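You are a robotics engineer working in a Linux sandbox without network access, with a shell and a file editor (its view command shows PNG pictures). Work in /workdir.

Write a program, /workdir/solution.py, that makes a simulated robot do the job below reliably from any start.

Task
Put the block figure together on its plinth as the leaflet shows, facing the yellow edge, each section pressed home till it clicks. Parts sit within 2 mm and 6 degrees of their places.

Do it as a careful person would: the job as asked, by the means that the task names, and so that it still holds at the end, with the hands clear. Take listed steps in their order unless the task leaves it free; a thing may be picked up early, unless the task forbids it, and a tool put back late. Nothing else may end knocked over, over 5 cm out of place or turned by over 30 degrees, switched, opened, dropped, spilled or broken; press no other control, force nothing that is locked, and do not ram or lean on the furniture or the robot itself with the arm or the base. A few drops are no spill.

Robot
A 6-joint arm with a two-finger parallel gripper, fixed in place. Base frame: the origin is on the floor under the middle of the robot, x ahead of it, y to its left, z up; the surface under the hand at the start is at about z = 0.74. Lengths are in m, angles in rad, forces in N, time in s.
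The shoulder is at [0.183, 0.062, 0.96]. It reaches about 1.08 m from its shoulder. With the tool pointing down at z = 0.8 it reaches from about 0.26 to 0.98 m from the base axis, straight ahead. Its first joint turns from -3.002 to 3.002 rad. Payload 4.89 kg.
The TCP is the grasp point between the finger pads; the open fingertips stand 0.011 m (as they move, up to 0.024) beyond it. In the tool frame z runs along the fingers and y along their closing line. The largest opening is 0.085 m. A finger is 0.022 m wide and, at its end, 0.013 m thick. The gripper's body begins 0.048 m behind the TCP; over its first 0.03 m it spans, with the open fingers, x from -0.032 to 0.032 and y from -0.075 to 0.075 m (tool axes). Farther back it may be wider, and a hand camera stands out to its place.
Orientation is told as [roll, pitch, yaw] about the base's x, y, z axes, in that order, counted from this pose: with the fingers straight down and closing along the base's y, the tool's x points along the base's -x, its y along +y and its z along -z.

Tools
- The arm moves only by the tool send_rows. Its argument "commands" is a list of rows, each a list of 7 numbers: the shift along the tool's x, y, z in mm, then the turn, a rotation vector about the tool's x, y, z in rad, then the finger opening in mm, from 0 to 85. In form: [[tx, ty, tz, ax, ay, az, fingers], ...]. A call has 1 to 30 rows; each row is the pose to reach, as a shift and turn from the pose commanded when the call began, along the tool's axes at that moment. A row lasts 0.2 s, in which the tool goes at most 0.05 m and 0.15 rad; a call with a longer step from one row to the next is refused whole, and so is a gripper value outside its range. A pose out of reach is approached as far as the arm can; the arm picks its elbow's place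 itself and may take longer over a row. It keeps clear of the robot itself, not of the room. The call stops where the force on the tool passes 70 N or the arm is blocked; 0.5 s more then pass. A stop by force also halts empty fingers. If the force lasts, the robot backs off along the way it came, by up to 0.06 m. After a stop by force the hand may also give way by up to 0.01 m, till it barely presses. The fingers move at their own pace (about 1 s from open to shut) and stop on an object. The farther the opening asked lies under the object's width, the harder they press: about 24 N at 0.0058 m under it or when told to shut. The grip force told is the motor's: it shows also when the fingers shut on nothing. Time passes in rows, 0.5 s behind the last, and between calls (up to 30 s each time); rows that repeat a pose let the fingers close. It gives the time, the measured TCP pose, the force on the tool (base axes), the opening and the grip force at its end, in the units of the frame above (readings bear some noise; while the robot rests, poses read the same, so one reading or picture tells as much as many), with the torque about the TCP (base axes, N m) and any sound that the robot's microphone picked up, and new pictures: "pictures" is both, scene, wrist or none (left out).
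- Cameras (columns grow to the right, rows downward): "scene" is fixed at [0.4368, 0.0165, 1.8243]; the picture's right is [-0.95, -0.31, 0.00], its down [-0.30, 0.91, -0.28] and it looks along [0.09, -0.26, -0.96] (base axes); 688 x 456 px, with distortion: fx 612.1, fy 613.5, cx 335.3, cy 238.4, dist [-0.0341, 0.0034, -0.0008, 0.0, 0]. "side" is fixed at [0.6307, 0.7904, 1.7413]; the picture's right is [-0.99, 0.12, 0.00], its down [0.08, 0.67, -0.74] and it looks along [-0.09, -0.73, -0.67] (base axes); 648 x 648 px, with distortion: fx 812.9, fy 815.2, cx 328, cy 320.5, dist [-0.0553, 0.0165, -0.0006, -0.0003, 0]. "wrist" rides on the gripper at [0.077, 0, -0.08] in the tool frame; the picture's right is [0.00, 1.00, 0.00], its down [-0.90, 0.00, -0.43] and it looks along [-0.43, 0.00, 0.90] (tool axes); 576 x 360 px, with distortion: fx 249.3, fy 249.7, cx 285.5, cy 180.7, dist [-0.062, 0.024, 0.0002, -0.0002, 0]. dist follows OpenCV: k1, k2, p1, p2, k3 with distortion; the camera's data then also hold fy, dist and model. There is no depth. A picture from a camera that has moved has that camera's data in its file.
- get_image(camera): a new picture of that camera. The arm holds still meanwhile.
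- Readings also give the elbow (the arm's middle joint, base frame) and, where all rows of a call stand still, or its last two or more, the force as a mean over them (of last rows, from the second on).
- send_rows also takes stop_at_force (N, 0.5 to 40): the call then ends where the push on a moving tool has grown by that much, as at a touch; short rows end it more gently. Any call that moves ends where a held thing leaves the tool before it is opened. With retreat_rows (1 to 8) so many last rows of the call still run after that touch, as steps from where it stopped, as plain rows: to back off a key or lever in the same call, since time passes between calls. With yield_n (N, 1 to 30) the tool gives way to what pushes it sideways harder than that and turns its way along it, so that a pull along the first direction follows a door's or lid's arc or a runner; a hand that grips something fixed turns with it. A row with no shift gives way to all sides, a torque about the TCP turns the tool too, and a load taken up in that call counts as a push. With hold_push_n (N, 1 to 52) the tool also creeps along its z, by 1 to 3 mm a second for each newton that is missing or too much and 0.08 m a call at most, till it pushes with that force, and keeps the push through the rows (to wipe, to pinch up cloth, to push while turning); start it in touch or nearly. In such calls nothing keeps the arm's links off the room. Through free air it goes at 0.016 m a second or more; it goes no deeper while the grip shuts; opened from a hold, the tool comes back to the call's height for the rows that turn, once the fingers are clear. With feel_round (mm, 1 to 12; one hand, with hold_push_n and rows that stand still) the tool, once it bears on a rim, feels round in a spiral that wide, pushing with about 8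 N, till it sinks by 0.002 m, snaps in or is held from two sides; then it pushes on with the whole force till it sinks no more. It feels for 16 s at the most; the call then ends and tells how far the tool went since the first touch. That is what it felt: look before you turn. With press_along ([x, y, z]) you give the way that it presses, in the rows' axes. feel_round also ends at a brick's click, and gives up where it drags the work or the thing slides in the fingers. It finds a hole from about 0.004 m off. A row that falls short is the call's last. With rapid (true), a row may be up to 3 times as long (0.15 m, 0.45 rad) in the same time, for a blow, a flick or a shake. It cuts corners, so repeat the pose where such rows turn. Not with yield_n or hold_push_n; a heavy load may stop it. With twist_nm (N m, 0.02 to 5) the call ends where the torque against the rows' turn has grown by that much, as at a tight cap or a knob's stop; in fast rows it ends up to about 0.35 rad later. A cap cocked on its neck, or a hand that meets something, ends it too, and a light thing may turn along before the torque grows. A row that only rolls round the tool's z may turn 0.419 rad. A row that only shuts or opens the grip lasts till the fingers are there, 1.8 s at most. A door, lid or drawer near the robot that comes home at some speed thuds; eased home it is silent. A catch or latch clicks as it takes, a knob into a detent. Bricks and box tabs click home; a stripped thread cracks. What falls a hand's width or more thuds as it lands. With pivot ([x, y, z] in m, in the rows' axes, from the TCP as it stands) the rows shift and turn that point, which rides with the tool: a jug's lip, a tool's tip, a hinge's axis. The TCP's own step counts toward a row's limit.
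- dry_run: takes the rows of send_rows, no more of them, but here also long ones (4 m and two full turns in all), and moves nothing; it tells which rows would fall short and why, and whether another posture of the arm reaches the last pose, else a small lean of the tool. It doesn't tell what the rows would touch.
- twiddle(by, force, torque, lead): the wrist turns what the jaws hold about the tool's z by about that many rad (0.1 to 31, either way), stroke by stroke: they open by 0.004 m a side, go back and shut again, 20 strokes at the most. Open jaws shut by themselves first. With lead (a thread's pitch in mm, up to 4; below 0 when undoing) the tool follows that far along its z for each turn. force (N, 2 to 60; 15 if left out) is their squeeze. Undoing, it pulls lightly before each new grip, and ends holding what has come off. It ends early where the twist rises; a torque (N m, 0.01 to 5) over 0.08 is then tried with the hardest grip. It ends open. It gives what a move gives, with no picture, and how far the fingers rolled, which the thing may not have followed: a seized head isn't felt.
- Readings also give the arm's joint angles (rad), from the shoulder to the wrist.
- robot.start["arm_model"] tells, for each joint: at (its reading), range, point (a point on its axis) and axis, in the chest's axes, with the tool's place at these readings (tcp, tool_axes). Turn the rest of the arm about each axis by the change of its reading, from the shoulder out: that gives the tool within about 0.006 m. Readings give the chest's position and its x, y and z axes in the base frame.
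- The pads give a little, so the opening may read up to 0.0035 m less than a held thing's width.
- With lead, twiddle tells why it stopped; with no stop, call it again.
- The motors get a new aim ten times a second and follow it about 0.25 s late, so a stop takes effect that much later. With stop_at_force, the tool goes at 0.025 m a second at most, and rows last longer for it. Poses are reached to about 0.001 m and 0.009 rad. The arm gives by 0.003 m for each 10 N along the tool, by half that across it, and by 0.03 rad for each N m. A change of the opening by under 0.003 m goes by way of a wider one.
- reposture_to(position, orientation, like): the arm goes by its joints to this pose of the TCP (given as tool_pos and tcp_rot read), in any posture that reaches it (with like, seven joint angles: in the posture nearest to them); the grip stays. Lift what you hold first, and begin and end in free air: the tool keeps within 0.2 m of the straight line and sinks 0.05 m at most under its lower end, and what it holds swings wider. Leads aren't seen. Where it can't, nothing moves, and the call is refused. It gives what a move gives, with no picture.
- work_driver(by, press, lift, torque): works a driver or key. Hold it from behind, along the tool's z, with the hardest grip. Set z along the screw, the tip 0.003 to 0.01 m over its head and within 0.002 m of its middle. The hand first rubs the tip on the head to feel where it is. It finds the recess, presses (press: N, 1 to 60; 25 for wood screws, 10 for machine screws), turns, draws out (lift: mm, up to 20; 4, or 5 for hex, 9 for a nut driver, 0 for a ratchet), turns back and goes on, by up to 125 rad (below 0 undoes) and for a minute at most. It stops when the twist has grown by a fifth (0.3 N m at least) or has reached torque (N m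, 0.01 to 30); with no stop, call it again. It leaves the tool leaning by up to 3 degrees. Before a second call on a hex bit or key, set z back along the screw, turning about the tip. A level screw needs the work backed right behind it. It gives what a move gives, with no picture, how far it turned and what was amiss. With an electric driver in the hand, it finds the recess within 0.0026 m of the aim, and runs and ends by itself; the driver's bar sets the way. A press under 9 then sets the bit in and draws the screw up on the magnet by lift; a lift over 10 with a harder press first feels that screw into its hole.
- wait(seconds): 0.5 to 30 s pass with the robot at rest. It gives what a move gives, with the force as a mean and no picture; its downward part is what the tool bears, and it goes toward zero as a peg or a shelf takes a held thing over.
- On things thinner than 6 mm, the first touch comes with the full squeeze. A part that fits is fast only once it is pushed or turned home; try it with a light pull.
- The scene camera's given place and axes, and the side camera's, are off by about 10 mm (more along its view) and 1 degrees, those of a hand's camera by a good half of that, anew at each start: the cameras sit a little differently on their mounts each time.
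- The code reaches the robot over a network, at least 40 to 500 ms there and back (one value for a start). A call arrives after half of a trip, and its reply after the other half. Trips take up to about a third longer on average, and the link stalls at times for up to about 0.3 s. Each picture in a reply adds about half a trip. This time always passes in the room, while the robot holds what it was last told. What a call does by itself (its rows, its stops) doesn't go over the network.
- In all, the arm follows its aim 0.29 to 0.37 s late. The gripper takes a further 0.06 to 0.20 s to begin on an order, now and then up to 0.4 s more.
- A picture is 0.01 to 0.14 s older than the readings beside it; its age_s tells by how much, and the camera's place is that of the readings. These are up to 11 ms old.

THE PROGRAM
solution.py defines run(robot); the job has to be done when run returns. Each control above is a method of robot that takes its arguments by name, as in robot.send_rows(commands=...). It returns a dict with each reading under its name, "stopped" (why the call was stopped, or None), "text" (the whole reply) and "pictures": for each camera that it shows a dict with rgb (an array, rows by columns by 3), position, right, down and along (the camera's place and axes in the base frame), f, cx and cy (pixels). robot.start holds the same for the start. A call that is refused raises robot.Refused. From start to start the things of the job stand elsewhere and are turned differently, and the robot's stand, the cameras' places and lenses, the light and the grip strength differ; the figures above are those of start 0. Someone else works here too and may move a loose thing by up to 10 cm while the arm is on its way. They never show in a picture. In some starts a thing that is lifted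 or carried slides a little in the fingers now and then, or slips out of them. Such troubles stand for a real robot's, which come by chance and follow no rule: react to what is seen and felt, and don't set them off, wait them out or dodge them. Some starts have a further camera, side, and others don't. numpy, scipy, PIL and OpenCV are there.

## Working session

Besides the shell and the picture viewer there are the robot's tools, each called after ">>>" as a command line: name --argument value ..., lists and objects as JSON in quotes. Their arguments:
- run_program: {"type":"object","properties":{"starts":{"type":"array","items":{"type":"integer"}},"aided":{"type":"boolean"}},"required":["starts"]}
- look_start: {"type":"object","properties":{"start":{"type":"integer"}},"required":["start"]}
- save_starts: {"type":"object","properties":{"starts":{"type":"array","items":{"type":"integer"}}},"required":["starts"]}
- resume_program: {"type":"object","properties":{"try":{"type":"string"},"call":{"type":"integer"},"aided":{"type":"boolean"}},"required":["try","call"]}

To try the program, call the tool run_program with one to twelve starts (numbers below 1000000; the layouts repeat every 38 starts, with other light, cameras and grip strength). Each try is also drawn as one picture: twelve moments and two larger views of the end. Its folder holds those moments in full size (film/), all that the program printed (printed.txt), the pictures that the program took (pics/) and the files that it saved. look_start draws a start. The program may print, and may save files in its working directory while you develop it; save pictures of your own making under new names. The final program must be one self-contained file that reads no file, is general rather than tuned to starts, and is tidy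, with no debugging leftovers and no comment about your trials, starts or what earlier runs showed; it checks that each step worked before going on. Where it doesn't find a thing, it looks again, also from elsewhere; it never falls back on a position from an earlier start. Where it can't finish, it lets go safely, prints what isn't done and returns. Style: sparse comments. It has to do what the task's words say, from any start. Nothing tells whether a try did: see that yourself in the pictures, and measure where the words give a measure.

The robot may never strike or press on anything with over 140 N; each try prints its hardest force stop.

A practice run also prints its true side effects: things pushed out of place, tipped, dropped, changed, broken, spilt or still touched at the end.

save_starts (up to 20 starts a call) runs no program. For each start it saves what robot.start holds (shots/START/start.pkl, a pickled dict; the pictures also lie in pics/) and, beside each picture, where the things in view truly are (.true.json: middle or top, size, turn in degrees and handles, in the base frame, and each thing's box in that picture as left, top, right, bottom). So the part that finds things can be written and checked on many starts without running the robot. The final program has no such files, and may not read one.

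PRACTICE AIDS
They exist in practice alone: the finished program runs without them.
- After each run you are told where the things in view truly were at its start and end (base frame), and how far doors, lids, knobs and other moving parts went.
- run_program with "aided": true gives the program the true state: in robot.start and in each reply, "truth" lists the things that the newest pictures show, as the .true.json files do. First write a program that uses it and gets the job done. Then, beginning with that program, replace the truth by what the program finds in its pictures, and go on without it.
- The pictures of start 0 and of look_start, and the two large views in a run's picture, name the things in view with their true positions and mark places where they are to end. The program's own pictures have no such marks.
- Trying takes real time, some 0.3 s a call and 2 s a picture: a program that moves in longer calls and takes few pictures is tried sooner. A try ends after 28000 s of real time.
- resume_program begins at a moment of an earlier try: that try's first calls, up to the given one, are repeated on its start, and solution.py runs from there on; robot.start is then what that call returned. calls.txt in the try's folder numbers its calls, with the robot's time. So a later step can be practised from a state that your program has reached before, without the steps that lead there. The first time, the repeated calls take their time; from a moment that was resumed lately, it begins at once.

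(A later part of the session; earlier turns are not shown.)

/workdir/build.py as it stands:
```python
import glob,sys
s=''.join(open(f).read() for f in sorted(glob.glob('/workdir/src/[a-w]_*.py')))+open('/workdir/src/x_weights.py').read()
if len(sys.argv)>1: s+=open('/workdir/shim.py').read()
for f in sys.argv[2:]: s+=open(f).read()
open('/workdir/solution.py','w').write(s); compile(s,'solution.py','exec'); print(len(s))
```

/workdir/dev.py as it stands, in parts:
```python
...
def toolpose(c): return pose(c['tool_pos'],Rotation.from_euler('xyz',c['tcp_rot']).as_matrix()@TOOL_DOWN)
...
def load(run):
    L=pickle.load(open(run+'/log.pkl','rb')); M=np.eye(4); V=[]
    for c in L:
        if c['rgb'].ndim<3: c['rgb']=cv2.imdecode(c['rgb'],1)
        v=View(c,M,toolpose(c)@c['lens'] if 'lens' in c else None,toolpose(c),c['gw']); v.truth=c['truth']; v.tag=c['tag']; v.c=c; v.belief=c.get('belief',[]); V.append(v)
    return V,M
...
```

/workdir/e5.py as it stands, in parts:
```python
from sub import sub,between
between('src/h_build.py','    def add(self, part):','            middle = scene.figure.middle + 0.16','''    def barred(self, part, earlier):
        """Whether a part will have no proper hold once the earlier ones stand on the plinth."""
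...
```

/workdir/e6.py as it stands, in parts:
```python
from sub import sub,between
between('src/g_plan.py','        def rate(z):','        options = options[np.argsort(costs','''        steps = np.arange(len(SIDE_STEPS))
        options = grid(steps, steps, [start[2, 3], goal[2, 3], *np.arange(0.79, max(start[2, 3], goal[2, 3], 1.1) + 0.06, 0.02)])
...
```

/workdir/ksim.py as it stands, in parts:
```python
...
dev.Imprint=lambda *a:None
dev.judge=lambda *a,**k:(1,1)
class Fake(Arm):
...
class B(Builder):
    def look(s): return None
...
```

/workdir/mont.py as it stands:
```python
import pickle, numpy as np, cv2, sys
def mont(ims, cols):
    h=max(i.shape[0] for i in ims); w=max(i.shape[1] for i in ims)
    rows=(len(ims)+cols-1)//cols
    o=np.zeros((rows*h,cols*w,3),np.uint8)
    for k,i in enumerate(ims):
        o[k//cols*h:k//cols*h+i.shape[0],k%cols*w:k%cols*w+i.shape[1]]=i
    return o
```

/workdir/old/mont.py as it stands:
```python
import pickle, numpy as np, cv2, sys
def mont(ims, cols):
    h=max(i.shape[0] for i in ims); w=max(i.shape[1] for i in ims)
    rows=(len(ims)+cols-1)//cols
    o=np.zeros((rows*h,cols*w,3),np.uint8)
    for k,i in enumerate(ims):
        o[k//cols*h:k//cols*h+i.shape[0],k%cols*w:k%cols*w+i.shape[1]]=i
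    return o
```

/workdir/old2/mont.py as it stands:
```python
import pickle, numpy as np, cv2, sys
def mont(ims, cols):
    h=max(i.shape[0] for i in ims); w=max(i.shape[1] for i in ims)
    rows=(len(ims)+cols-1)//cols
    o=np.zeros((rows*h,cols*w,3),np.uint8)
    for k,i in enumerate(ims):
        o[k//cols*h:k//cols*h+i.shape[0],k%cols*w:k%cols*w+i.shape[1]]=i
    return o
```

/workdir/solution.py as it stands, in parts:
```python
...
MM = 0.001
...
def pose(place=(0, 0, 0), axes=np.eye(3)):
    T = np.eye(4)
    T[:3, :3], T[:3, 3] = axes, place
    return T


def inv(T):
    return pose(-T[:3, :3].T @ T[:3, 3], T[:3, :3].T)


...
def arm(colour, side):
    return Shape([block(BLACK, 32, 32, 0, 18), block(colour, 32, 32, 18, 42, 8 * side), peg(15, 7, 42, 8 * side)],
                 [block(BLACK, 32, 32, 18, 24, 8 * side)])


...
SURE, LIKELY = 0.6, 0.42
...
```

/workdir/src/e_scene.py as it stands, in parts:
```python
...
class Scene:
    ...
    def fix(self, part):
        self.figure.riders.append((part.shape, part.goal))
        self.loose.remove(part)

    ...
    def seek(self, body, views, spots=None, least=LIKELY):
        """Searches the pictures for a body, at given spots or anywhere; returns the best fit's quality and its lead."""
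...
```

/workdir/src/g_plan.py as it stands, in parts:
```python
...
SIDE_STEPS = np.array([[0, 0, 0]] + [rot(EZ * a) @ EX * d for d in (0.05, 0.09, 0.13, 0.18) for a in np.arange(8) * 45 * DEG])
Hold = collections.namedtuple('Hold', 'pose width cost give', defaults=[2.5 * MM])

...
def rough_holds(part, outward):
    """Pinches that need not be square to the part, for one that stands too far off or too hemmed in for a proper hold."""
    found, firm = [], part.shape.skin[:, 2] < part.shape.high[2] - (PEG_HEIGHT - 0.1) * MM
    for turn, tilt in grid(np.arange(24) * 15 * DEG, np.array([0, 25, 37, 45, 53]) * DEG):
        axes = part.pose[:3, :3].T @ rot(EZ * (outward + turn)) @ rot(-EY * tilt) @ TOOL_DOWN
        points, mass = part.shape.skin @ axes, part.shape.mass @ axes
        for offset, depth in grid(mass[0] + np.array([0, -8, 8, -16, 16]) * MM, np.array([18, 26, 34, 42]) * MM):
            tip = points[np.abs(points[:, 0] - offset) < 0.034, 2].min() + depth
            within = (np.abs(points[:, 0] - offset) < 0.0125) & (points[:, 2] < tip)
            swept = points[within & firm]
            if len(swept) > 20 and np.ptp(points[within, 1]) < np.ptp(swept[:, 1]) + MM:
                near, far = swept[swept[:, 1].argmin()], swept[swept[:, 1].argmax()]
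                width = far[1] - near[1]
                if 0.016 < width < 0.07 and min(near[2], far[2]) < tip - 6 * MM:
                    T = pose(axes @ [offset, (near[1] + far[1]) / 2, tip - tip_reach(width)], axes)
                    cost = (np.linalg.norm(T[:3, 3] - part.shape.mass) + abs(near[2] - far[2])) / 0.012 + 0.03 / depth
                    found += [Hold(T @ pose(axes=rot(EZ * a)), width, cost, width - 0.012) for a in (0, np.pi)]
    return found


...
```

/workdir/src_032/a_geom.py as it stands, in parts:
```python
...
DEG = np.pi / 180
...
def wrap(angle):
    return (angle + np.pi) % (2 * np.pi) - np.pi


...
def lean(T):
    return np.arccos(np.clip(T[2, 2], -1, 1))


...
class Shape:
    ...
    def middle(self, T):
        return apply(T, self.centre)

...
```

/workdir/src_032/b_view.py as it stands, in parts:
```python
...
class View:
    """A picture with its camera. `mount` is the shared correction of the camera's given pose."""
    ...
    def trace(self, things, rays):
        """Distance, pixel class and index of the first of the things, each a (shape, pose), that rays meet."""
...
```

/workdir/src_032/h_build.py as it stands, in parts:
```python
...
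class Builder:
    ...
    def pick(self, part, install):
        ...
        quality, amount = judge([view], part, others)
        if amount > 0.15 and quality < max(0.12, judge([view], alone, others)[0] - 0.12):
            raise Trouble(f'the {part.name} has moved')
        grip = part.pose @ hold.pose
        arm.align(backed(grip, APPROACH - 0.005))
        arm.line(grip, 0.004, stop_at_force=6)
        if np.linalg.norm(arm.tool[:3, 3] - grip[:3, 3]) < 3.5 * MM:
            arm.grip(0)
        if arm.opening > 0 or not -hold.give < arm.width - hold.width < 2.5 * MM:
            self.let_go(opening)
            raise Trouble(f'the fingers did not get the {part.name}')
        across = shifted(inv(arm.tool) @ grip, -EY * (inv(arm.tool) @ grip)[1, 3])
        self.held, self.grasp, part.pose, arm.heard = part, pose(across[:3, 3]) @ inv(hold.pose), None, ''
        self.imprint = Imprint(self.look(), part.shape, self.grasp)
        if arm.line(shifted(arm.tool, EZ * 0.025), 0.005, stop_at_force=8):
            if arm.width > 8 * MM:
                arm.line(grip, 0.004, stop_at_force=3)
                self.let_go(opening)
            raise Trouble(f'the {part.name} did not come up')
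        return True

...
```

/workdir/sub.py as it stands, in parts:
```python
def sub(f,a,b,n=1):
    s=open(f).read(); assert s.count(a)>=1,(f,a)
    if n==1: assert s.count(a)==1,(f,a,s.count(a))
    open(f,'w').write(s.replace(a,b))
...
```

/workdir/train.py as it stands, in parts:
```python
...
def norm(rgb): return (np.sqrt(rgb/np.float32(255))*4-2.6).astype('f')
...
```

```bash
cd /workdir && for r in runs/033_*; do echo $r $(grep -c "NO WAY" $r/trace.txt) $(grep -c "NO HOLD" $r/trace.txt) $(grep -c '!!' $r/trace.txt) $(grep -c hold_push $r/trace.txt) $(grep -c "> fetch" $r/trace.txt); grep '!!' $r/trace.txt | grep "grasp\|True" | cut -c1-140 | head -5; done; python3 build.py && cp -r src src_034 && cd /tmp && python3 -c "import runpy; print(runpy.run_path('/workdir/solution.py')['run'])"; python3 -m pyflakes /workdir/solution.py 2>&1 | head; grep -n "#" /workdir/solution.py | grep -v "^[0-9]*:[A-Za-z0-9+/=]*$" | cut -c1-150 | head -30
```

```text
runs/033_start143 0 1 11 7 1
  white hand True !!err [-0.7  2.  -0.8] yaw -8.2 tilt 18.1/20
      grasp [-9.6  3.  25.6] !!err [-10.3  16.    0.2] yaw -29.6 tilt 0.2/0
      grasp [-9.6  3.  25.6] !!err [ -7.1 -21.8   2. ] yaw -34.0 tilt 0.2/3
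runs/033_start169 0 0 11 7 0
  white hand True !!err [ 0.4 -0.2 -0.1] yaw 5.4 tilt 77.2/90
  right ear True !!err [-1.7 -1.8 -5.4] yaw 0.8 tilt 3.2/0
      grasp [-8.  -0.  31.2] !!err [0.3 0.1 3.9] yaw -0.3 tilt 0.7/0
runs/033_start170 0 0 7 2 0
  red-booted leg True !!err [0.7 0.6 3. ] yaw 1.0 tilt 2.4/0
  white hand True !!err [-2.1 -0.8  2.3] yaw -1.2 tilt 18.8/15
runs/033_start171 0 0 3 4 0
234396
<function run at 0x7fbd77109c60>
python3.13: No module named pyflakes
22:# ---------------------------------------------------------------- poses
108:# ---------------------------------------------------------------- the kit
276:# ---------------------------------------------------------------- the gripper
293:# ---------------------------------------------------------------- pictures
438:# ---------------------------------------------------------------- fitting shapes to pictures
640:# ---------------------------------------------------------------- what stands on the table
837:# ---------------------------------------------------------------- the arm
953:# ---------------------------------------------------------------- planning
1252:# ---------------------------------------------------------------- the job
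1265:    # moving and looking
1319:    # finding things
1436:    # handling
1678:# ---------------------------------------------------------------- the pixel classifier: rows, columns and step of each layer
1686:    'SJ^)J{7&EM>H7ZZ=mwKw)W9d{jkA0NjG>~(U}v6yA6<-*Ex`|XGa$mg$cbNBuJ;TJo6YS;MUf16kA`0J>rA-&cVRZls8-~OU&#PH$6=B?yaK52bB`t'
1687:    '8mAq3Osmtz)ar^RNDOtdMvb`yap~$;WW_!5hl4oX4-w-s^#Rz<tq^%_?R8$HU-Y_5RJF#5#rF`LS%k{_}r7?FHc5p+}SNL!W$pnIlMf+*lrp-OPKqD'
1690:    '#2=f?2maBbE!KUnQ>CPYHnOzrzX%N0@6r%n_2&ITLC+0UC)3=auNwx38ZMZ7V!sUOr?H@QgOE(Oy%%8|_ysI1k+h?v<JlG~*59yesueYM&=zsI~7%L'
1691:    '~>^X=|!zBs?<<*x1h4eN|X-eP_&^eH{aeSh8EFJt4kl?oz#lV&iu6WS(WJhXD^hDF*X?Y3_FugjPLpZ4^_8rt(PeE+Ky@_IX7XZ;jjPVYQH%b?>J0J'
1692:    'T+jaV;w6a0sKkG<WxZW8-1__Lu$Ao{>LofA&x7FZqw{@D1O$FF#*j;QAAP2_wy?=|3yYUw9w(i@V)p+4f^U9p8NZ!TtK+en|3^f3L55#reZEyp@oji'
1695:    'y`XA|k^Q#a434Z?<R<izse`o(rKL7E@f6)Kezr%mg-<PM~{Q6jZ`|rl`1N=q0{5Jl@ufjjMCjY~?502pB@K4jLeDl}aw_pC-|Lgd>^QZse?=6r2v!d'
1696:    '<~&+hU2^WR*5yZo#F=j*?w!^hu!a{n^=-~C^3oBSW<`!^5&?tA<3Yg+zq)A4`N%eSBBHvi#Q|8V~6{KxOYr}JO^&C_*u`f&cQ{*C|s^4sU9|55nz-S'
1697:    '%_;82<h?H|qc8|2e?-{LkFu@8sn%|MV`8|G(y?^?!E!hvTOYzkA}X|MTC#|32a__H=>EEj{x(jpUmDuRf=L^`5fS$6DjpuVYevr0_1kI>5ixw7Gh4a'
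1698:    'PISGiT6{BKh~J~gTMcNqa{Vq>oc@-JMmA;G--l>hxem7!G*WbQ>T}H*sIJ#j;ovQ&ZS>>_m%e}tnk-#czP50Y3dsNZ+?co%*RK2<nQn_XgdELu5dg5'
1699:    'J5$7uc<dU^TTy8Jby_+6I{miUIKRZV($9Rj;fLq%0~JB|qVB-6`vK6kk9Gk3LKF8LwzVfzxJ|V02ydD1L@BuC_s|*?MLh!PjwCQj`#rYbaon}v3c7h'
1700:    '(NyqzCW0mbFn>j_*d^n6(#N{*;+z$-<;0L4I*SE>0AGAK4r2N(Pm;LljnQ9s3c6zjJIzNX+e)#KD`rD{Z19CpuI7VoB9s1YwLv}y4gSv(>A-AO+ojT'
1702:    'WbjKmYiX`=<lG#=f3z|Kr;?&-lCN7|toae1-p&TdoIx`-?;K|L^(s`*h?vJdO+f)zv=yhYEk_|2ls-jBlRiaX9>kuP*%e_`9wDh<|$j$3Onn5Bt7NE'
1703:    '`9gmr^WyH{tw7MkN>c2{@+V2c)-WQ^vkS&qO5-|<3H;kKc&AEi?Gh^kGx5@?X&sUU%vcvoZ0>Uxt!*HIQnvPK#!qbmP>zz{SR(-hSLH)xI^(=zQpg}'
1704:    '&vgqQ^!=zWTUdT~oB#TS'''ZbmrXW24tQF0M6yrq$x^9*JXKJVGsYlrWXO=pMNI!je=NK-^73bxS;O_8E<c_6*Ic&0_~r3Fe?9Bx;Fmh5|0#UF9lt_'
1705:    '$TexZ6RUJ{<7XM#hQHAY&x_#58*6!o)dYKlof7kCvU5)A|c)7s-c=>$W_M`IOGWStA_CC%~2CI|Sy7FpweDD&-<w#G4zsQd}*^2OQ^vl1vN<Lj!+IQ'
1706:    'V~{jSD+Z2U*#tMAYb>H4YOE$lN{;9b51`~^u8+--k#Rrmj}geRu@&E1_Ljz>EF>W>O8xDQtMV&OwSi~+)4;O{SHh{V(=x6iTkC3>H4t#-nD|6Wz4f7'
1707:    'SgOf8<5n5!Z8a=u%I{kc$zBkyi7erzed87gFlKZ{F={oQ-Af7iIZU|3QqphdLdd9@ap3nq?sq#-8j=7S{;Lcg~_8(2yo*Qa@Y7cLf=k`$7KJV5ifYu'
```

```bash
cd /workdir && n=$(grep -n "> fetch" runs/033_start143/trace.txt | head -1 | cut -d: -f1); sed -n "$n,$((n+42))p" runs/033_start143/trace.txt | grep -v settled | cut -c1-170; grep -n "fit brow" -A14 runs/033_start143/trace.txt | cut -c1-150 | head -24; n=$(grep -n "> fetch" runs/032_start179/trace.txt | head -1 | cut -d: -f1); sed -n "$n,$((n+42))p" runs/032_start179/trace.txt | grep "hold \|grasp\|imprint\|TROU\|seek" | cut -c1-170
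```

```text
> fetch brow section t 42.1 cpu 37
  > pick brow section t 42.1 cpu 37
    > inspect brow section t 42.1 cpu 37
        seek brow section [0.75 0.06] flat err [ 0.   0.1 -0.2] yaw 0.1 tilt 0.0/0
    > choose_hold brow section t 75.5 cpu 38
      hold [-11.  -4.  25.] [ 0.58  0.4  -0.71] cam [0.6 0.4 0.7] w 70 open 84 slant 45 cost 2.2
    judge [0.85 0.96]
    judge [0.86 0.97]
      rows 1 ['stop_at_force'] t 82.7 None  [-0.3, 0.3, 0.4] w 0.0851 
      rows 1 ['stop_at_force'] t 83.6 None  [-0.1, -0.7, -0.4] w 0.0851 
      rows 1 ['stop_at_force'] t 84.5 None  [-0.4, 0.2, -0.5] w 0.0851 
      align [0.8 0.2 0.3] 0.008 t 84.5
    rows 13 ['stop_at_force'] t 87.9 None  [0.2, 0.1, -0.1] w 0.0851 
    rows 6 ['stop_at_force'] t 93.3 None  [0.1, -0.1, -0.4] w 0.0497 
  > set_down t 93.3 cpu 40
    > gauge t 93.3 cpu 40
      imprint 1059 moved [0. 0. 0.] 0.0 like 0.93 
      grasp [-9.6  3.  25.6] !!err [-10.3  16.    0.2] yaw -29.6 tilt 0.2/0
    > gauge t 108.7 cpu 42
      imprint 1059 moved [0. 0. 0.] 0.0 like -0.07 KEPT
      grasp [-9.6  3.  25.6] !!err [ -7.1 -21.8   2. ] yaw -34.0 tilt 0.2/3
    rows 4 ['stop_at_force'] t 111.6 None  [-0.4, -0.1, -0.6] w 0.0478 
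    rows 9 ['stop_at_force'] t 113.6 stopped in row 7: the force on the tool changed by as much as was aske  [0.7, 0.8, 0.3] w 0.0478 
    > let_go  t 113.6 cpu 42
> choose_hold brow section t 116.4 cpu 42
  hold [ 0.  0. 28.] [ 0.  0. -1.] cam [-1.  0.  0.] w 48 open 62 slant 0 cost 0.68
> choose_hold left ear t 116.4 cpu 42
  hold [ 0.  0. 31.] [ 0.  0. -1.] cam [-1.  0.  0.] w 24 open 38 slant 0 cost 0.62
> choose_hold right ear t 116.4 cpu 42
  hold [ 0.  0. 37.] [ 0.  0. -1.] cam [-1.  0.  0.] w 24 open 38 slant 1 cost 1.0
> choose_hold little crown t 116.4 cpu 43
  hold [ 0.  0. 30.] [ 0.  0. -1.] cam [-1.  0.  0.] w 32 open 46 slant 12 cost 0.89
> choose_hold white-sleeved arm t 116.4 cpu 43
  hold [ 0.  0. 60.] [ 0.  0. -1.] cam [-1.  0.  0.] w 32 open 46 slant 0 cost 2.57
> choose_hold red-sleeved arm t 116.4 cpu 46
  hold [-6.  0. 23.] [0.97 0.   0.26] cam [ 0.3  0.  -1. ] w 32 open 46 slant 15 cost 0.43
> choose_hold white hand t 116.4 cpu 46
  hold [ 5.  0. 31.] [-0.5   0.   -0.87] cam [ 0.9  0.  -0.5] w 24 open 38 slant 16 cost 0.8
416:> fit brow section t 478.5 cpu 114
417-  > pick brow section t 478.5 cpu 114
418-    > inspect brow section t 478.5 cpu 114
419-      pic 58 settled [0.  0.1 0.1]
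420-        seek brow section [0.78 0.07] flat err [ 0.3  0.  -0.2] yaw 0.4 tilt 0.0/0
421-    > choose_hold brow section t 483.3 cpu 115
422-      hold [ 0.  0. 28.] [ 0.  0. -1.] cam [-1.  0.  0.] w 48 open 62 slant 0 cost 0.68
423-    pic 59 settled [0.1 0.  0.2]
424-    judge [0.79 0.93]
425-    judge [0.79 0.93]
426-      rows 1 ['stop_at_force'] t 489.1 None  [-0.5, 0.1, 0.8] w 0.0619 
427-      rows 1 ['stop_at_force'] t 490.0 None  [0.2, 0.7, -0.5] w 0.0619 
428-      rows 1 ['stop_at_force'] t 490.9 None  [-0.2, 0.5, 0.0] w 0.0619 
429-      align [-0.7  0.2  0.2] 0.008 t 490.9
430-    rows 13 ['stop_at_force'] t 494.2 None  [0.5, 0.1, 0.2] w 0.0619 
        seek brow section [0.76 0.06] flat err [ 0.5  0.6 -0.2] yaw 0.1 tilt 0.0/0
    > choose_hold brow section t 76.8 cpu 35
      hold [ 5. -2. 35.] [ 0.54  0.26 -0.8 ] cam [0.7 0.3 0.6] w 62 open 76 slant 37 cost 3.33
      imprint 1203 moved [0.3 0.  1.3] 0.0 like 0.46 
      grasp [-25.5  -4.3  29.2] !!err [2.4 1.7 0.3] yaw -15.5 tilt 0.3/1
      imprint 1203 moved [0. 0. 0.] 0.0 like 0.0 KEPT
      grasp [-25.5  -4.3  29.2] !!err [-2.2  2.8  1.2] yaw -19.0 tilt 0.3/2
> choose_hold brow section t 117.9 cpu 38
  hold [ 0.  0. 28.] [ 0.  0. -1.] cam [-1.  0.  0.] w 48 open 62 slant 0 cost 0.68
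> choose_hold left ear t 117.9 cpu 38
  hold [ 0. 25.  8.] [ 0. -1.  0.] cam [ 0. -0. -1.] w 24 open 38 slant 0 cost 1.58
> choose_hold right ear t 117.9 cpu 39
  hold [ 0. 16. 28.] [ 0.   -0.71 -0.71] cam [ 0.  -0.7  0.7] w 24 open 38 slant 45 cost 1.2
> choose_hold little crown t 117.9 cpu 40
  hold [ 0.  0. 30.] [ 0.  0. -1.] cam [-1.  0.  0.] w 32 open 46 slant 3 cost 0.89
> choose_hold white-sleeved arm t 117.9 cpu 40
  hold [-3.  0. 37.] [ 0.26  0.   -0.97] cam [1.  0.  0.3] w 32 open 46 slant 15 cost 0.4
> choose_hold red-sleeved arm t 117.9 cpu 43
  hold [ 3.  0. 37.] [-0.26  0.   -0.97] cam [-1.   0.   0.3] w 32 open 46 slant 15 cost 0.4
> choose_hold white hand t 117.9 cpu 44
  hold [-9.  0. 37.] [ 0.  0. -1.] cam [1. 0. 0.] w 24 open 38 slant 0 cost 2.04
```

```bash
cd /workdir && cat > t17.py <<'EOF'
from dev import *
N={'left ear':'figure ear','right ear':'figure ear','white hand':'white figure hand','red hand':'red figure hand'}
for f in sorted(glob.glob('runs/0[123]*/trace.txt')):
    t=open(f).read()
    if 'make_room' not in t and '> fetch' not in t: continue
    try: L=pickle.load(open(f[:-9]+'log.pkl','rb'))
    except Exception: continue
    for i,c in enumerate(L):
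        if not c.get('held') or L[i-1].get('held') or not c.get('truth') or 'mat' not in c: continue
        sc=Scene(); parts=[p for s in sc.steps for p in s]; bel=dict(c['belief']); part=next(p for p in parts if p.name==c['held'])
        xs=[x for x in c['truth'] if x['name']==N.get(part.name,part.name)]
        if not xs: continue
        def err(T):
            x=min(xs,key=lambda x:np.linalg.norm(x['centre']-part.shape.middle(T)))
            return (np.linalg.norm(part.shape.middle(T)-x['centre'])*1000).round(1),round(min((wrap(np.arctan2((T@S)[1,0],(T@S)[0,0])-x['yaw']*DEG)/DEG for S in part.shape.twins),key=abs)),round(lean(T)/DEG),x['tilt']
        e=err(bel[part.name])
        if e[0]<2.5 and (abs(e[1])<4 or e[3]>45): continue
        sc.mat.pose=c['mat']; sc.leaflet.pose=c['leaflet']; sc.figure.pose=bel['figure plinth']
        for p in parts:
            if p.name in bel: p.pose=bel[p.name]
            else: sc.fix(p)
        c['rgb']=cv2.imdecode(c['rgb'],1); v=View(c,c['mount'],toolpose(c)@c['lens'],toolpose(c),c['gw'])
        q=sc.seek(part,[v],[part.middle])
        print(f[5:-10],i,part.name,'before',*e,'after',*err(part.pose),np.round(q,2),flush=True)
EOF
export OPENBLAS_NUM_THREADS=1; python3 t17.py
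```

```text
017_start59 31 belly section before 12.9 -23 0 0 after 0.7 0 0 0 [0.57 0.57]
019_start141 51 brow section before 5.2 -8 0 0 after 0.7 180 0 0 [0.62 0.  ]
019_start143 55 brow section before 17.9 -29 0 1 after 0.6 180 0 1 [0.76 0.  ]
032_start179 13 brow section before 2.5 -13 0 0 after 0.5 1 0 0 [0.77 0.  ]
033_start143 13 brow section before 19.1 -30 0 0 after 0.7 -180 0 0 [0.77 0.  ]
033_start143 103 white hand before 2.9 0 21 21 after 7.2 -90 80 21 [0.73 0.05]
```

```bash
cd /workdir && cat > e7.py <<'EOF'
from sub import sub
sub('src/g_plan.py',"'pose width cost give', defaults=[2.5 * MM])","'pose width cost square', defaults=[True])")
sub('src/g_plan.py',"width, cost, width - 0.012) for a","width, cost, square=False) for a")
sub('src/h_build.py',"not -hold.give < arm.width - hold.width < 2.5 * MM:","not (hold.width - 2.5 * MM if hold.square else 0.012) < arm.width < hold.width + 2.5 * MM:")
sub('src/h_build.py','''        self.held, self.grasp, part.pose, arm.heard = part, pose(across[:3, 3]) @ inv(hold.pose), None, ''
''','''        self.grasp = pose(across[:3, 3]) @ inv(hold.pose)
        if not hold.square and scene.seek(part, [self.look()], [part.middle])[0] > LIKELY:
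            self.grasp = inv(arm.tool) @ part.pose
        self.held, part.pose, arm.heard = part, None, ''
''')
EOF
python3 e7.py; grep -n "give" src/[a-h]*.py; sed -i 's/^dev.judge=lambda \*a,\*\*k:(1,1)/dev.judge=lambda *a,**k:(1,1)\nScene.seek=lambda *a,**k:(0,0)/' ksim.py; export OPENBLAS_NUM_THREADS=1; python3 ksim.py full 29 30; python3 build.py && rm -r src_034 && cp -r src src_034 && cd /tmp && python3 -c "import runpy; print(runpy.run_path('/workdir/solution.py')['run'])"; python3 -c "print([(s,s%38) for s in range(180,220)])"
```

```text
src/b_view.py:28:    """A picture with its camera. `mount` is the shared correction of the camera's given pose."""
src/b_view.py:30:    def __init__(self, picture, mount, given=None, tool=None, opening=0.0, load=()):
src/b_view.py:32:        self.given = camera_pose(picture) if given is None else given
src/b_view.py:60:        return self.given @ self.mount
src/d_fit.py:190:        """The grasp near a given one that best explains a picture; the given one if none does so well."""
src/e_scene.py:161:        """Searches the pictures for a body, at given spots or anywhere; returns the best fit's quality and its lead."""
29 EARLY brow s:y37 >0 | red-sleev x15 >90 x45 >0 y15 rows 1700 held 1016 off 2.9% h 99 t 45/4.2
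234582
<function run at 0x7ffb8337dc60>
[(180, 28), (181, 29), (182, 30), (183, 31), (184, 32), (185, 33), (186, 34), (187, 35), (188, 36), (189, 37), (190, 0), (191, 1), (192, 2), (193, 3), (194, 4), (195, 5), (196, 6), (197, 7), (198, 8), (199, 9), (200, 10), (201, 11), (202, 12), (203, 13), (204, 14), (205, 15), (206, 16), (207, 17), (208, 18), (209, 19), (210, 20), (211, 21), (212, 22), (213, 23), (214, 24), (215, 25), (216, 26), (217, 27), (218, 28), (219, 29)]
```

>>> run_program --starts '[180,181,182,183,184,185,186,187,188,189]'

```text
start 180: the program ran to its end; ended at 939 s after 433 calls; force stops 0; side effects: none; picture: runs/034_start180/film.png
truly, at the start (base frame, m): figure plinth middle [0.682, -0.286, 0.765], turned -135.0 degrees; white-booted leg middle [0.995, -0.03, 0.763], turned 87.0 degrees; red-booted leg middle [0.711, -0.57, 0.771], turned -38.0 degrees; hip section middle [0.499, -0.508, 0.762], turned 61.0 degrees; belly section middle [0.926, -0.118, 0.762], turned 147.0 degrees; chest section middle [0.791, -0.359, 0.765], turned -163.0 degrees; neck section middle [0.609, -0.64, 0.762], turned -56.0 degrees; snout section middle [0.688, -0.496, 0.762], turned -42.0 degrees; brow section middle [1.047, -0.159, 0.761], turned 141.0 degrees; little crown middle [0.82, -0.115, 0.76], turned -135.0 degrees; figure ear middle [0.722, -0.138, 0.76], turned 127.0 degrees; figure ear middle [0.436, -0.418, 0.76], turned -142.0 degrees; white-sleeved arm middle [0.628, -0.425, 0.774], turned -26.0 degrees; red-sleeved arm middle [0.871, -0.411, 0.774], turned 143.0 degrees; white figure hand middle [0.952, -0.25, 0.763], turned -1.0 degrees; red figure hand middle [0.599, -0.357, 0.763], turned 3.0 degrees
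truly, at the end (base frame, m): figure plinth middle [0.682, -0.286, 0.765], turned -135.0 degrees; white-booted leg middle [0.693, -0.264, 0.795], turned -135.0 degrees; red-booted leg middle [0.659, -0.298, 0.795], turned -135.0 degrees; hip section middle [0.682, -0.286, 0.822], turned -135.0 degrees; belly section middle [0.682, -0.286, 0.84], turned -135.0 degrees; chest section middle [0.682, -0.286, 0.861], turned -136.0 degrees; neck section middle [0.682, -0.286, 0.882], turned 45.0 degrees; snout section middle [0.679, -0.284, 0.9], turned -136.0 degrees; brow section middle [0.682, -0.286, 0.921], turned -136.0 degrees; little crown middle [0.682, -0.286, 0.941], turned -136.0 degrees; figure ear middle [0.707, -0.261, 0.941], turned -45.0 degrees; figure ear middle [0.656, -0.312, 0.941], turned 44.0 degrees; white-sleeved arm middle [0.73, -0.239, 0.894], turned -135.0 degrees; red-sleeved arm middle [0.633, -0.334, 0.894], turned -136.0 degrees; white figure hand middle [0.733, -0.236, 0.926], turned 45.0 degrees; red figure hand middle [0.63, -0.337, 0.925], turned 44.0 degrees
Trying again with the hip section: the carry was cut short.
Trying again with the little crown: the carry was cut short.
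The figure is complete.

start 181: the program ran to its end; ended at 1026 s after 467 calls; force stops 0; side effects: none; picture: runs/034_start181/film.png
truly, at the start (base frame, m): figure plinth middle [0.682, -0.357, 0.765], turned -135.0 degrees; white-booted leg middle [0.618, -0.283, 0.768], turned -30.0 degrees; red-booted leg middle [0.449, -0.511, 0.771], turned -74.0 degrees; hip section middle [0.684, -0.628, 0.762], turned 99.0 degrees; belly section middle [0.928, -0.314, 0.762], turned -60.0 degrees; chest section middle [0.621, -0.482, 0.765], turned -52.0 degrees; neck section middle [0.537, -0.355, 0.758], turned -122.0 degrees; snout section middle [0.604, -0.737, 0.761], turned 42.0 degrees; brow section middle [1.021, -0.263, 0.765], turned -95.0 degrees; little crown middle [0.807, -0.094, 0.757], turned 100.0 degrees; figure ear middle [0.841, -0.142, 0.76], turned -133.0 degrees; figure ear middle [0.464, -0.429, 0.752], turned 107.0 degrees; white-sleeved arm middle [0.815, -0.33, 0.774], turned -29.0 degrees; red-sleeved arm middle [0.984, -0.14, 0.76], turned 35.0 degrees; white figure hand middle [0.849, -0.521, 0.761], turned 2.0 degrees; red figure hand middle [0.708, -0.222, 0.763], turned 14.0 degrees
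truly, at the end (base frame, m): figure plinth middle [0.682, -0.357, 0.765], turned -135.0 degrees; white-booted leg middle [0.693, -0.334, 0.795], turned -135.0 degrees; red-booted leg middle [0.659, -0.368, 0.795], turned -135.0 degrees; hip section middle [0.682, -0.357, 0.822], turned -135.0 degrees; belly section middle [0.682, -0.357, 0.84], turned 44.0 degrees; chest section middle [0.682, -0.357, 0.861], turned -136.0 degrees; neck section middle [0.682, -0.357, 0.882], turned -135.0 degrees; snout section middle [0.679, -0.354, 0.9], turned -136.0 degrees; brow section middle [0.682, -0.357, 0.921], turned -136.0 degrees; little crown middle [0.682, -0.357, 0.941], turned -45.0 degrees; figure ear middle [0.708, -0.332, 0.941], turned -136.0 degrees; figure ear middle [0.656, -0.382, 0.941], turned -45.0 degrees; white-sleeved arm middle [0.731, -0.31, 0.894], turned -137.0 degrees; red-sleeved arm middle [0.633, -0.405, 0.894], turned -136.0 degrees; white figure hand middle [0.734, -0.307, 0.926], turned 44.0 degrees; red figure hand middle [0.63, -0.407, 0.926], turned -135.0 degrees
The figure is complete.

start 182: the program ran to its end; ended at 908 s after 392 calls; force stops 0; side effects: none; picture: runs/034_start182/film.png
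truly, at the start (base frame, m): figure plinth middle [0.541, -0.286, 0.765], turned -135.0 degrees; white-booted leg middle [0.77, -0.15, 0.771], turned 102.0 degrees; red-booted leg middle [0.349, -0.388, 0.771], turned 136.0 degrees; hip section middle [0.466, -0.418, 0.762], turned -127.0 degrees; belly section middle [0.912, -0.132, 0.754], turned -53.0 degrees; chest section middle [0.65, -0.396, 0.765], turned -141.0 degrees; neck section middle [0.482, -0.651, 0.762], turned -33.0 degrees; snout section middle [0.3, -0.477, 0.762], turned 150.0 degrees; brow section middle [0.737, -0.29, 0.765], turned -45.0 degrees; little crown middle [0.833, -0.072, 0.752], turned 44.0 degrees; figure ear middle [0.683, -0.002, 0.756], turned -171.0 degrees; figure ear middle [0.598, -0.351, 0.76], turned -114.0 degrees; white-sleeved arm middle [0.567, -0.553, 0.774], turned 108.0 degrees; red-sleeved arm middle [0.826, 0.004, 0.766], turned -4.0 degrees; white figure hand middle [0.689, -0.477, 0.759], turned 51.0 degrees; red figure hand middle [0.559, -0.152, 0.763], turned -95.0 degrees
truly, at the end (base frame, m): figure plinth middle [0.54, -0.287, 0.765], turned -135.0 degrees; white-booted leg middle [0.551, -0.264, 0.795], turned -135.0 degrees; red-booted leg middle [0.518, -0.298, 0.795], turned -135.0 degrees; hip section middle [0.54, -0.287, 0.822], turned -135.0 degrees; belly section middle [0.54, -0.287, 0.84], turned -134.0 degrees; chest section middle [0.54, -0.287, 0.861], turned -134.0 degrees; neck section middle [0.54, -0.287, 0.882], turned 45.0 degrees; snout section middle [0.537, -0.284, 0.9], turned -135.0 degrees; brow section middle [0.54, -0.287, 0.921], turned -134.0 degrees; little crown middle [0.54, -0.287, 0.941], turned -134.0 degrees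; figure ear middle [0.515, -0.312, 0.941], turned 46.0 degrees; figure ear middle [0.565, -0.261, 0.941], turned 136.0 degrees; white-sleeved arm middle [0.588, -0.238, 0.894], turned -134.0 degrees; red-sleeved arm middle [0.493, -0.335, 0.894], turned -135.0 degrees; white figure hand middle [0.591, -0.235, 0.926], turned 45.0 degrees; red figure hand middle [0.49, -0.338, 0.925], turned 45.0 degrees
The figure is complete.

start 183: the program ran to its end; ended at 790 s after 370 calls; force stops 0; side effects: none; picture: runs/034_start183/film.png
truly, at the start (base frame, m): figure plinth middle [0.576, -0.392, 0.765], turned -135.0 degrees; white-booted leg middle [0.848, -0.328, 0.771], turned 138.0 degrees; red-booted leg middle [0.464, -0.452, 0.771], turned -39.0 degrees; hip section middle [0.436, -0.688, 0.762], turned -32.0 degrees; belly section middle [0.845, -0.19, 0.76], turned -162.0 degrees; chest section middle [0.67, -0.517, 0.765], turned 132.0 degrees; neck section middle [0.514, -0.769, 0.762], turned -19.0 degrees; snout section middle [0.588, -0.662, 0.762], turned -11.0 degrees; brow section middle [0.908, -0.365, 0.765], turned -143.0 degrees; little crown middle [0.668, -0.605, 0.76], turned 99.0 degrees; figure ear middle [0.768, -0.468, 0.76], turned 92.0 degrees; figure ear middle [0.351, -0.535, 0.76], turned 42.0 degrees; white-sleeved arm middle [0.502, -0.635, 0.774], turned 144.0 degrees; red-sleeved arm middle [0.698, -0.395, 0.774], turned -120.0 degrees; white figure hand middle [0.973, -0.218, 0.755], turned 133.0 degrees; red figure hand middle [0.544, -0.588, 0.763], turned -110.0 degrees
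truly, at the end (base frame, m): figure plinth middle [0.576, -0.392, 0.765], turned -135.0 degrees; white-booted leg middle [0.587, -0.369, 0.795], turned -135.0 degrees; red-booted leg middle [0.553, -0.404, 0.795], turned -135.0 degrees; hip section middle [0.576, -0.392, 0.822], turned -135.0 degrees; belly section middle [0.576, -0.392, 0.84], turned 45.0 degrees; chest section middle [0.576, -0.392, 0.861], turned -135.0 degrees; neck section middle [0.576, -0.392, 0.882], turned 45.0 degrees; snout section middle [0.573, -0.389, 0.9], turned -135.0 degrees; brow section middle [0.576, -0.392, 0.921], turned -135.0 degrees; little crown middle [0.576, -0.392, 0.941], turned -45.0 degrees; figure ear middle [0.601, -0.367, 0.941], turned -45.0 degrees; figure ear middle [0.55, -0.418, 0.941], turned -135.0 degrees; white-sleeved arm middle [0.624, -0.344, 0.894], turned -136.0 degrees; red-sleeved arm middle [0.527, -0.44, 0.894], turned -136.0 degrees; white figure hand middle [0.627, -0.342, 0.926], turned 45.0 degrees; red figure hand middle [0.524, -0.443, 0.925], turned 45.0 degrees
The figure is complete.

start 184: the program ran to its end; ended at 973 s after 474 calls; force stops 0; side effects: none; picture: runs/034_start184/film.png
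truly, at the start (base frame, m): figure plinth middle [0.665, -0.275, 0.765], turned -44.0 degrees; white-booted leg middle [0.929, -0.007, 0.763], turned -179.0 degrees; red-booted leg middle [0.386, -0.421, 0.771], turned 83.0 degrees; hip section middle [0.566, -0.416, 0.762], turned -149.0 degrees; belly section middle [0.977, -0.146, 0.762], turned -120.0 degrees; chest section middle [0.757, -0.361, 0.765], turned -141.0 degrees; neck section middle [0.486, -0.564, 0.758], turned -45.0 degrees; snout section middle [0.641, -0.478, 0.762], turned -136.0 degrees; brow section middle [0.795, -0.18, 0.765], turned -71.0 degrees; little crown middle [0.878, -0.148, 0.76], turned -167.0 degrees; figure ear middle [0.503, -0.337, 0.76], turned -174.0 degrees; figure ear middle [0.61, -0.636, 0.752], turned -31.0 degrees; white-sleeved arm middle [0.687, -0.575, 0.756], turned 43.0 degrees; red-sleeved arm middle [0.791, -0.013, 0.774], turned 5.0 degrees; white figure hand middle [0.711, -0.039, 0.755], turned -49.0 degrees; red figure hand middle [0.804, -0.454, 0.752], turned -159.0 degrees
truly, at the end (base frame, m): figure plinth middle [0.664, -0.275, 0.765], turned -44.0 degrees; white-booted leg middle [0.641, -0.264, 0.795], turned -43.0 degrees; red-booted leg middle [0.676, -0.297, 0.795], turned -44.0 degrees; hip section middle [0.664, -0.274, 0.822], turned -44.0 degrees; belly section middle [0.664, -0.274, 0.84], turned 136.0 degrees; chest section middle [0.664, -0.274, 0.861], turned -44.0 degrees; neck section middle [0.664, -0.274, 0.882], turned 136.0 degrees; snout section middle [0.662, -0.277, 0.9], turned -44.0 degrees; brow section middle [0.664, -0.274, 0.921], turned -44.0 degrees; little crown middle [0.664, -0.274, 0.941], turned 137.0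 degrees; figure ear middle [0.69, -0.299, 0.941], turned 136.0 degrees; figure ear middle [0.638, -0.25, 0.941], turned -134.0 degrees; white-sleeved arm middle [0.615, -0.227, 0.894], turned -44.0 degrees; red-sleeved arm middle [0.713, -0.321, 0.894], turned -44.0 degrees; white figure hand middle [0.612, -0.225, 0.926], turned -43.0 degrees; red figure hand middle [0.716, -0.324, 0.926], turned 136.0 degrees
The figure is complete.

start 185: the program ran to its end; ended at 1010 s after 455 calls; force stops 0; side effects: none; picture: runs/034_start185/film.png
truly, at the start (base frame, m): figure plinth middle [0.576, -0.322, 0.765], turned -135.0 degrees; white-booted leg middle [0.797, -0.102, 0.771], turned 130.0 degrees; red-booted leg middle [0.525, -0.232, 0.768], turned 172.0 degrees; hip section middle [0.426, -0.504, 0.762], turned 10.0 degrees; belly section middle [0.768, -0.044, 0.76], turned 56.0 degrees; chest section middle [0.681, -0.391, 0.765], turned -159.0 degrees; neck section middle [0.669, -0.539, 0.762], turned -157.0 degrees; snout section middle [0.573, -0.606, 0.762], turned 168.0 degrees; brow section middle [0.824, -0.292, 0.765], turned 23.0 degrees; little crown middle [0.875, -0.106, 0.752], turned -131.0 degrees; figure ear middle [0.81, -0.402, 0.76], turned -135.0 degrees; figure ear middle [0.373, -0.595, 0.756], turned -68.0 degrees; white-sleeved arm middle [0.488, -0.742, 0.756], turned 161.0 degrees; red-sleeved arm middle [0.86, -0.172, 0.774], turned 90.0 degrees; white figure hand middle [0.786, -0.179, 0.763], turned 122.0 degrees; red figure hand middle [0.599, -0.511, 0.763], turned 177.0 degrees
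truly, at the end (base frame, m): figure plinth middle [0.576, -0.322, 0.765], turned -135.0 degrees; white-booted leg middle [0.588, -0.299, 0.795], turned -135.0 degrees; red-booted leg middle [0.554, -0.333, 0.795], turned -135.0 degrees; hip section middle [0.576, -0.322, 0.822], turned -135.0 degrees; belly section middle [0.576, -0.322, 0.84], turned -134.0 degrees; chest section middle [0.576, -0.322, 0.861], turned -134.0 degrees; neck section middle [0.576, -0.322, 0.882], turned 46.0 degrees; snout section middle [0.573, -0.319, 0.9], turned -134.0 degrees; brow section middle [0.576, -0.322, 0.921], turned -134.0 degrees; little crown middle [0.576, -0.322, 0.941], turned 46.0 degrees; figure ear middle [0.601, -0.296, 0.941], turned 46.0 degrees; figure ear middle [0.551, -0.348, 0.941], turned 136.0 degrees; white-sleeved arm middle [0.624, -0.273, 0.894], turned -134.0 degrees; red-sleeved arm middle [0.529, -0.37, 0.894], turned -134.0 degrees; white figure hand middle [0.626, -0.27, 0.926], turned -134.0 degrees; red figure hand middle [0.526, -0.373, 0.925], turned 46.0 degrees
Trying again with the white-sleeved arm: the carry was cut short.
The figure is complete.

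start 186: the program ran to its end; ended at 810 s after 379 calls; force stops 0; side effects: none; picture: runs/034_start186/film.png
truly, at the start (base frame, m): figure plinth middle [0.647, -0.322, 0.765], turned -135.0 degrees; white-booted leg middle [0.96, -0.147, 0.767], turned -10.0 degrees; red-booted leg middle [0.731, -0.236, 0.771], turned -49.0 degrees; hip section middle [0.599, -0.708, 0.76], turned -104.0 degrees; belly section middle [0.93, -0.04, 0.754], turned -9.0 degrees; chest section middle [0.831, -0.352, 0.765], turned 121.0 degrees; neck section middle [0.516, -0.655, 0.76], turned -167.0 degrees; snout section middle [0.641, -0.591, 0.762], turned -9.0 degrees; brow section middle [0.904, -0.285, 0.765], turned 127.0 degrees; little crown middle [0.582, -0.424, 0.76], turned -70.0 degrees; figure ear middle [0.667, -0.19, 0.76], turned 125.0 degrees; figure ear middle [0.477, -0.494, 0.76], turned -94.0 degrees; white-sleeved arm middle [0.697, -0.539, 0.774], turned 147.0 degrees; red-sleeved arm middle [0.95, -0.235, 0.774], turned 149.0 degrees; white figure hand middle [0.61, -0.483, 0.763], turned -75.0 degrees; red figure hand middle [0.73, -0.383, 0.763], turned -62.0 degrees
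truly, at the end (base frame, m): figure plinth middle [0.647, -0.322, 0.765], turned -135.0 degrees; white-booted leg middle [0.658, -0.299, 0.795], turned -133.0 degrees; red-booted leg middle [0.624, -0.333, 0.795], turned -135.0 degrees; hip section middle [0.647, -0.322, 0.822], turned -135.0 degrees; belly section middle [0.647, -0.322, 0.84], turned 45.0 degrees; chest section middle [0.647, -0.322, 0.861], turned -135.0 degrees; neck section middle [0.647, -0.322, 0.882], turned 45.0 degrees; snout section middle [0.644, -0.319, 0.9], turned -135.0 degrees; brow section middle [0.647, -0.322, 0.921], turned -135.0 degrees; little crown middle [0.647, -0.322, 0.941], turned -45.0 degrees; figure ear middle [0.672, -0.297, 0.941], turned 45.0 degrees; figure ear middle [0.621, -0.347, 0.941], turned 135.0 degrees; white-sleeved arm middle [0.695, -0.274, 0.894], turned -135.0 degrees; red-sleeved arm middle [0.599, -0.37, 0.894], turned -135.0 degrees; white figure hand middle [0.698, -0.271, 0.926], turned -135.0 degrees; red figure hand middle [0.596, -0.373, 0.926], turned -135.0 degrees
The figure is complete.

start 187: the program ran to its end; ended at 800 s after 389 calls; force stops 0; side effects: none; picture: runs/034_start187/film.png
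truly, at the start (base frame, m): figure plinth middle [0.657, -0.223, 0.765], turned -133.0 degrees; white-booted leg middle [0.639, -0.053, 0.769], turned 45.0 degrees; red-booted leg middle [0.518, -0.495, 0.771], turned 71.0 degrees; hip section middle [0.45, -0.395, 0.762], turned -3.0 degrees; belly section middle [0.873, 0.078, 0.754], turned -55.0 degrees; chest section middle [0.596, -0.371, 0.765], turned 124.0 degrees; neck section middle [0.313, -0.378, 0.759], turned -7.0 degrees; snout section middle [0.63, -0.604, 0.754], turned 73.0 degrees; brow section middle [0.753, -0.322, 0.765], turned -103.0 degrees; little crown middle [0.553, -0.14, 0.757], turned -48.0 degrees; figure ear middle [1.005, -0.105, 0.752], turned -128.0 degrees; figure ear middle [0.386, -0.434, 0.76], turned 114.0 degrees; white-sleeved arm middle [0.457, -0.227, 0.771], turned 114.0 degrees; red-sleeved arm middle [0.798, -0.046, 0.774], turned -67.0 degrees; white figure hand middle [0.864, -0.255, 0.763], turned 166.0 degrees; red figure hand middle [0.645, -0.514, 0.761], turned -67.0 degrees
truly, at the end (base frame, m): figure plinth middle [0.657, -0.223, 0.765], turned -133.0 degrees; white-booted leg middle [0.667, -0.2, 0.795], turned -133.0 degrees; red-booted leg middle [0.634, -0.235, 0.795], turned -133.0 degrees; hip section middle [0.657, -0.223, 0.822], turned -133.0 degrees; belly section middle [0.657, -0.223, 0.84], turned 47.0 degrees; chest section middle [0.657, -0.223, 0.861], turned -134.0 degrees; neck section middle [0.657, -0.223, 0.882], turned 47.0 degrees; snout section middle [0.654, -0.22, 0.9], turned -133.0 degrees; brow section middle [0.656, -0.223, 0.921], turned -134.0 degrees; little crown middle [0.656, -0.223, 0.941], turned 46.0 degrees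; figure ear middle [0.681, -0.197, 0.941], turned -43.0 degrees; figure ear middle [0.632, -0.249, 0.941], turned -44.0 degrees; white-sleeved arm middle [0.703, -0.174, 0.894], turned -133.0 degrees; red-sleeved arm middle [0.61, -0.272, 0.894], turned -133.0 degrees; white figure hand middle [0.706, -0.171, 0.926], turned -133.0 degrees; red figure hand middle [0.607, -0.275, 0.925], turned 46.0 degrees
The figure is complete.

start 188: the program ran to its end; ended at 800 s after 388 calls; force stops 0; side effects: none; picture: runs/034_start188/film.png
truly, at the start (base frame, m): figure plinth middle [0.541, -0.357, 0.765], turned -135.0 degrees; white-booted leg middle [0.644, -0.183, 0.771], turned 125.0 degrees; red-booted leg middle [0.404, -0.492, 0.771], turned 166.0 degrees; hip section middle [0.379, -0.611, 0.762], turned -73.0 degrees; belly section middle [0.828, -0.113, 0.754], turned 46.0 degrees; chest section middle [0.641, -0.458, 0.765], turned 76.0 degrees; neck section middle [0.482, -0.655, 0.762], turned -153.0 degrees; snout section middle [0.468, -0.546, 0.762], turned -40.0 degrees; brow section middle [0.846, -0.245, 0.765], turned 25.0 degrees; little crown middle [0.79, -0.388, 0.76], turned 78.0 degrees; figure ear middle [0.709, -0.363, 0.76], turned 158.0 degrees; figure ear middle [0.552, -0.554, 0.76], turned -168.0 degrees; white-sleeved arm middle [0.498, -0.482, 0.774], turned -140.0 degrees; red-sleeved arm middle [0.784, -0.016, 0.766], turned 164.0 degrees; white figure hand middle [0.772, -0.215, 0.763], turned -179.0 degrees; red figure hand middle [0.377, -0.407, 0.763], turned 69.0 degrees
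truly, at the end (base frame, m): figure plinth middle [0.54, -0.357, 0.765], turned -135.0 degrees; white-booted leg middle [0.552, -0.334, 0.795], turned -135.0 degrees; red-booted leg middle [0.518, -0.368, 0.795], turned -135.0 degrees; hip section middle [0.54, -0.357, 0.822], turned -135.0 degrees; belly section middle [0.54, -0.357, 0.84], turned -135.0 degrees; chest section middle [0.54, -0.357, 0.861], turned -135.0 degrees; neck section middle [0.54, -0.357, 0.882], turned -135.0 degrees; snout section middle [0.537, -0.354, 0.9], turned -134.0 degrees; brow section middle [0.54, -0.357, 0.921], turned -134.0 degrees; little crown middle [0.54, -0.357, 0.941], turned -135.0 degrees; figure ear middle [0.515, -0.383, 0.941], turned -44.0 degrees; figure ear middle [0.565, -0.331, 0.941], turned 46.0 degrees; white-sleeved arm middle [0.588, -0.308, 0.894], turned -135.0 degrees; red-sleeved arm middle [0.493, -0.405, 0.894], turned -135.0 degrees; white figure hand middle [0.591, -0.305, 0.926], turned 46.0 degrees; red figure hand middle [0.49, -0.408, 0.925], turned 45.0 degrees
Trying again with the red-booted leg: the red-booted leg is not where it was.
The figure is complete.

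start 189: the program ran to its end; ended at 902 s after 468 calls; force stops 0; side effects: none; picture: runs/034_start189/film.png
truly, at the start (base frame, m): figure plinth middle [0.576, -0.251, 0.765], turned -135.0 degrees; white-booted leg middle [0.779, -0.363, 0.771], turned 132.0 degrees; red-booted leg middle [0.368, -0.383, 0.771], turned -162.0 degrees; hip section middle [0.434, -0.495, 0.762], turned 70.0 degrees; belly section middle [0.773, -0.088, 0.762], turned 148.0 degrees; chest section middle [0.668, -0.395, 0.765], turned -20.0 degrees; neck section middle [0.723, -0.318, 0.762], turned -70.0 degrees; snout section middle [0.581, -0.505, 0.762], turned 142.0 degrees; brow section middle [0.885, 0.021, 0.757], turned -175.0 degrees; little crown middle [0.736, -0.177, 0.76], turned 37.0 degrees; figure ear middle [0.59, -0.128, 0.76], turned 130.0 degrees; figure ear middle [0.294, -0.444, 0.756], turned -166.0 degrees; white-sleeved arm middle [0.548, -0.413, 0.774], turned -96.0 degrees; red-sleeved arm middle [0.93, -0.264, 0.756], turned -164.0 degrees; white figure hand middle [0.638, -0.052, 0.76], turned -13.0 degrees; red figure hand middle [0.408, -0.257, 0.752], turned -121.0 degrees
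truly, at the end (base frame, m): figure plinth middle [0.576, -0.251, 0.765], turned -135.0 degrees; white-booted leg middle [0.587, -0.229, 0.795], turned -135.0 degrees; red-booted leg middle [0.553, -0.263, 0.795], turned -135.0 degrees; hip section middle [0.575, -0.251, 0.822], turned -135.0 degrees; belly section middle [0.575, -0.251, 0.84], turned -135.0 degrees; chest section middle [0.575, -0.251, 0.861], turned -135.0 degrees; neck section middle [0.575, -0.251, 0.882], turned -135.0 degrees; snout section middle [0.573, -0.248, 0.9], turned -136.0 degrees; brow section middle [0.575, -0.251, 0.921], turned -136.0 degrees; little crown middle [0.575, -0.251, 0.941], turned -136.0 degrees; figure ear middle [0.601, -0.226, 0.941], turned -135.0 degrees; figure ear middle [0.55, -0.276, 0.941], turned 45.0 degrees; white-sleeved arm middle [0.624, -0.203, 0.894], turned -135.0 degrees; red-sleeved arm middle [0.527, -0.299, 0.894], turned -136.0 degrees; white figure hand middle [0.627, -0.201, 0.926], turned 45.0 degrees; red figure hand middle [0.524, -0.302, 0.925], turned -136.0 degrees
The figure is complete.
```

```bash
cd /workdir && cp solution.py good_034.py && ls runs/034_start185
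```

```text
calls.txt
film
film.png
pics
printed.txt
solution.py
```

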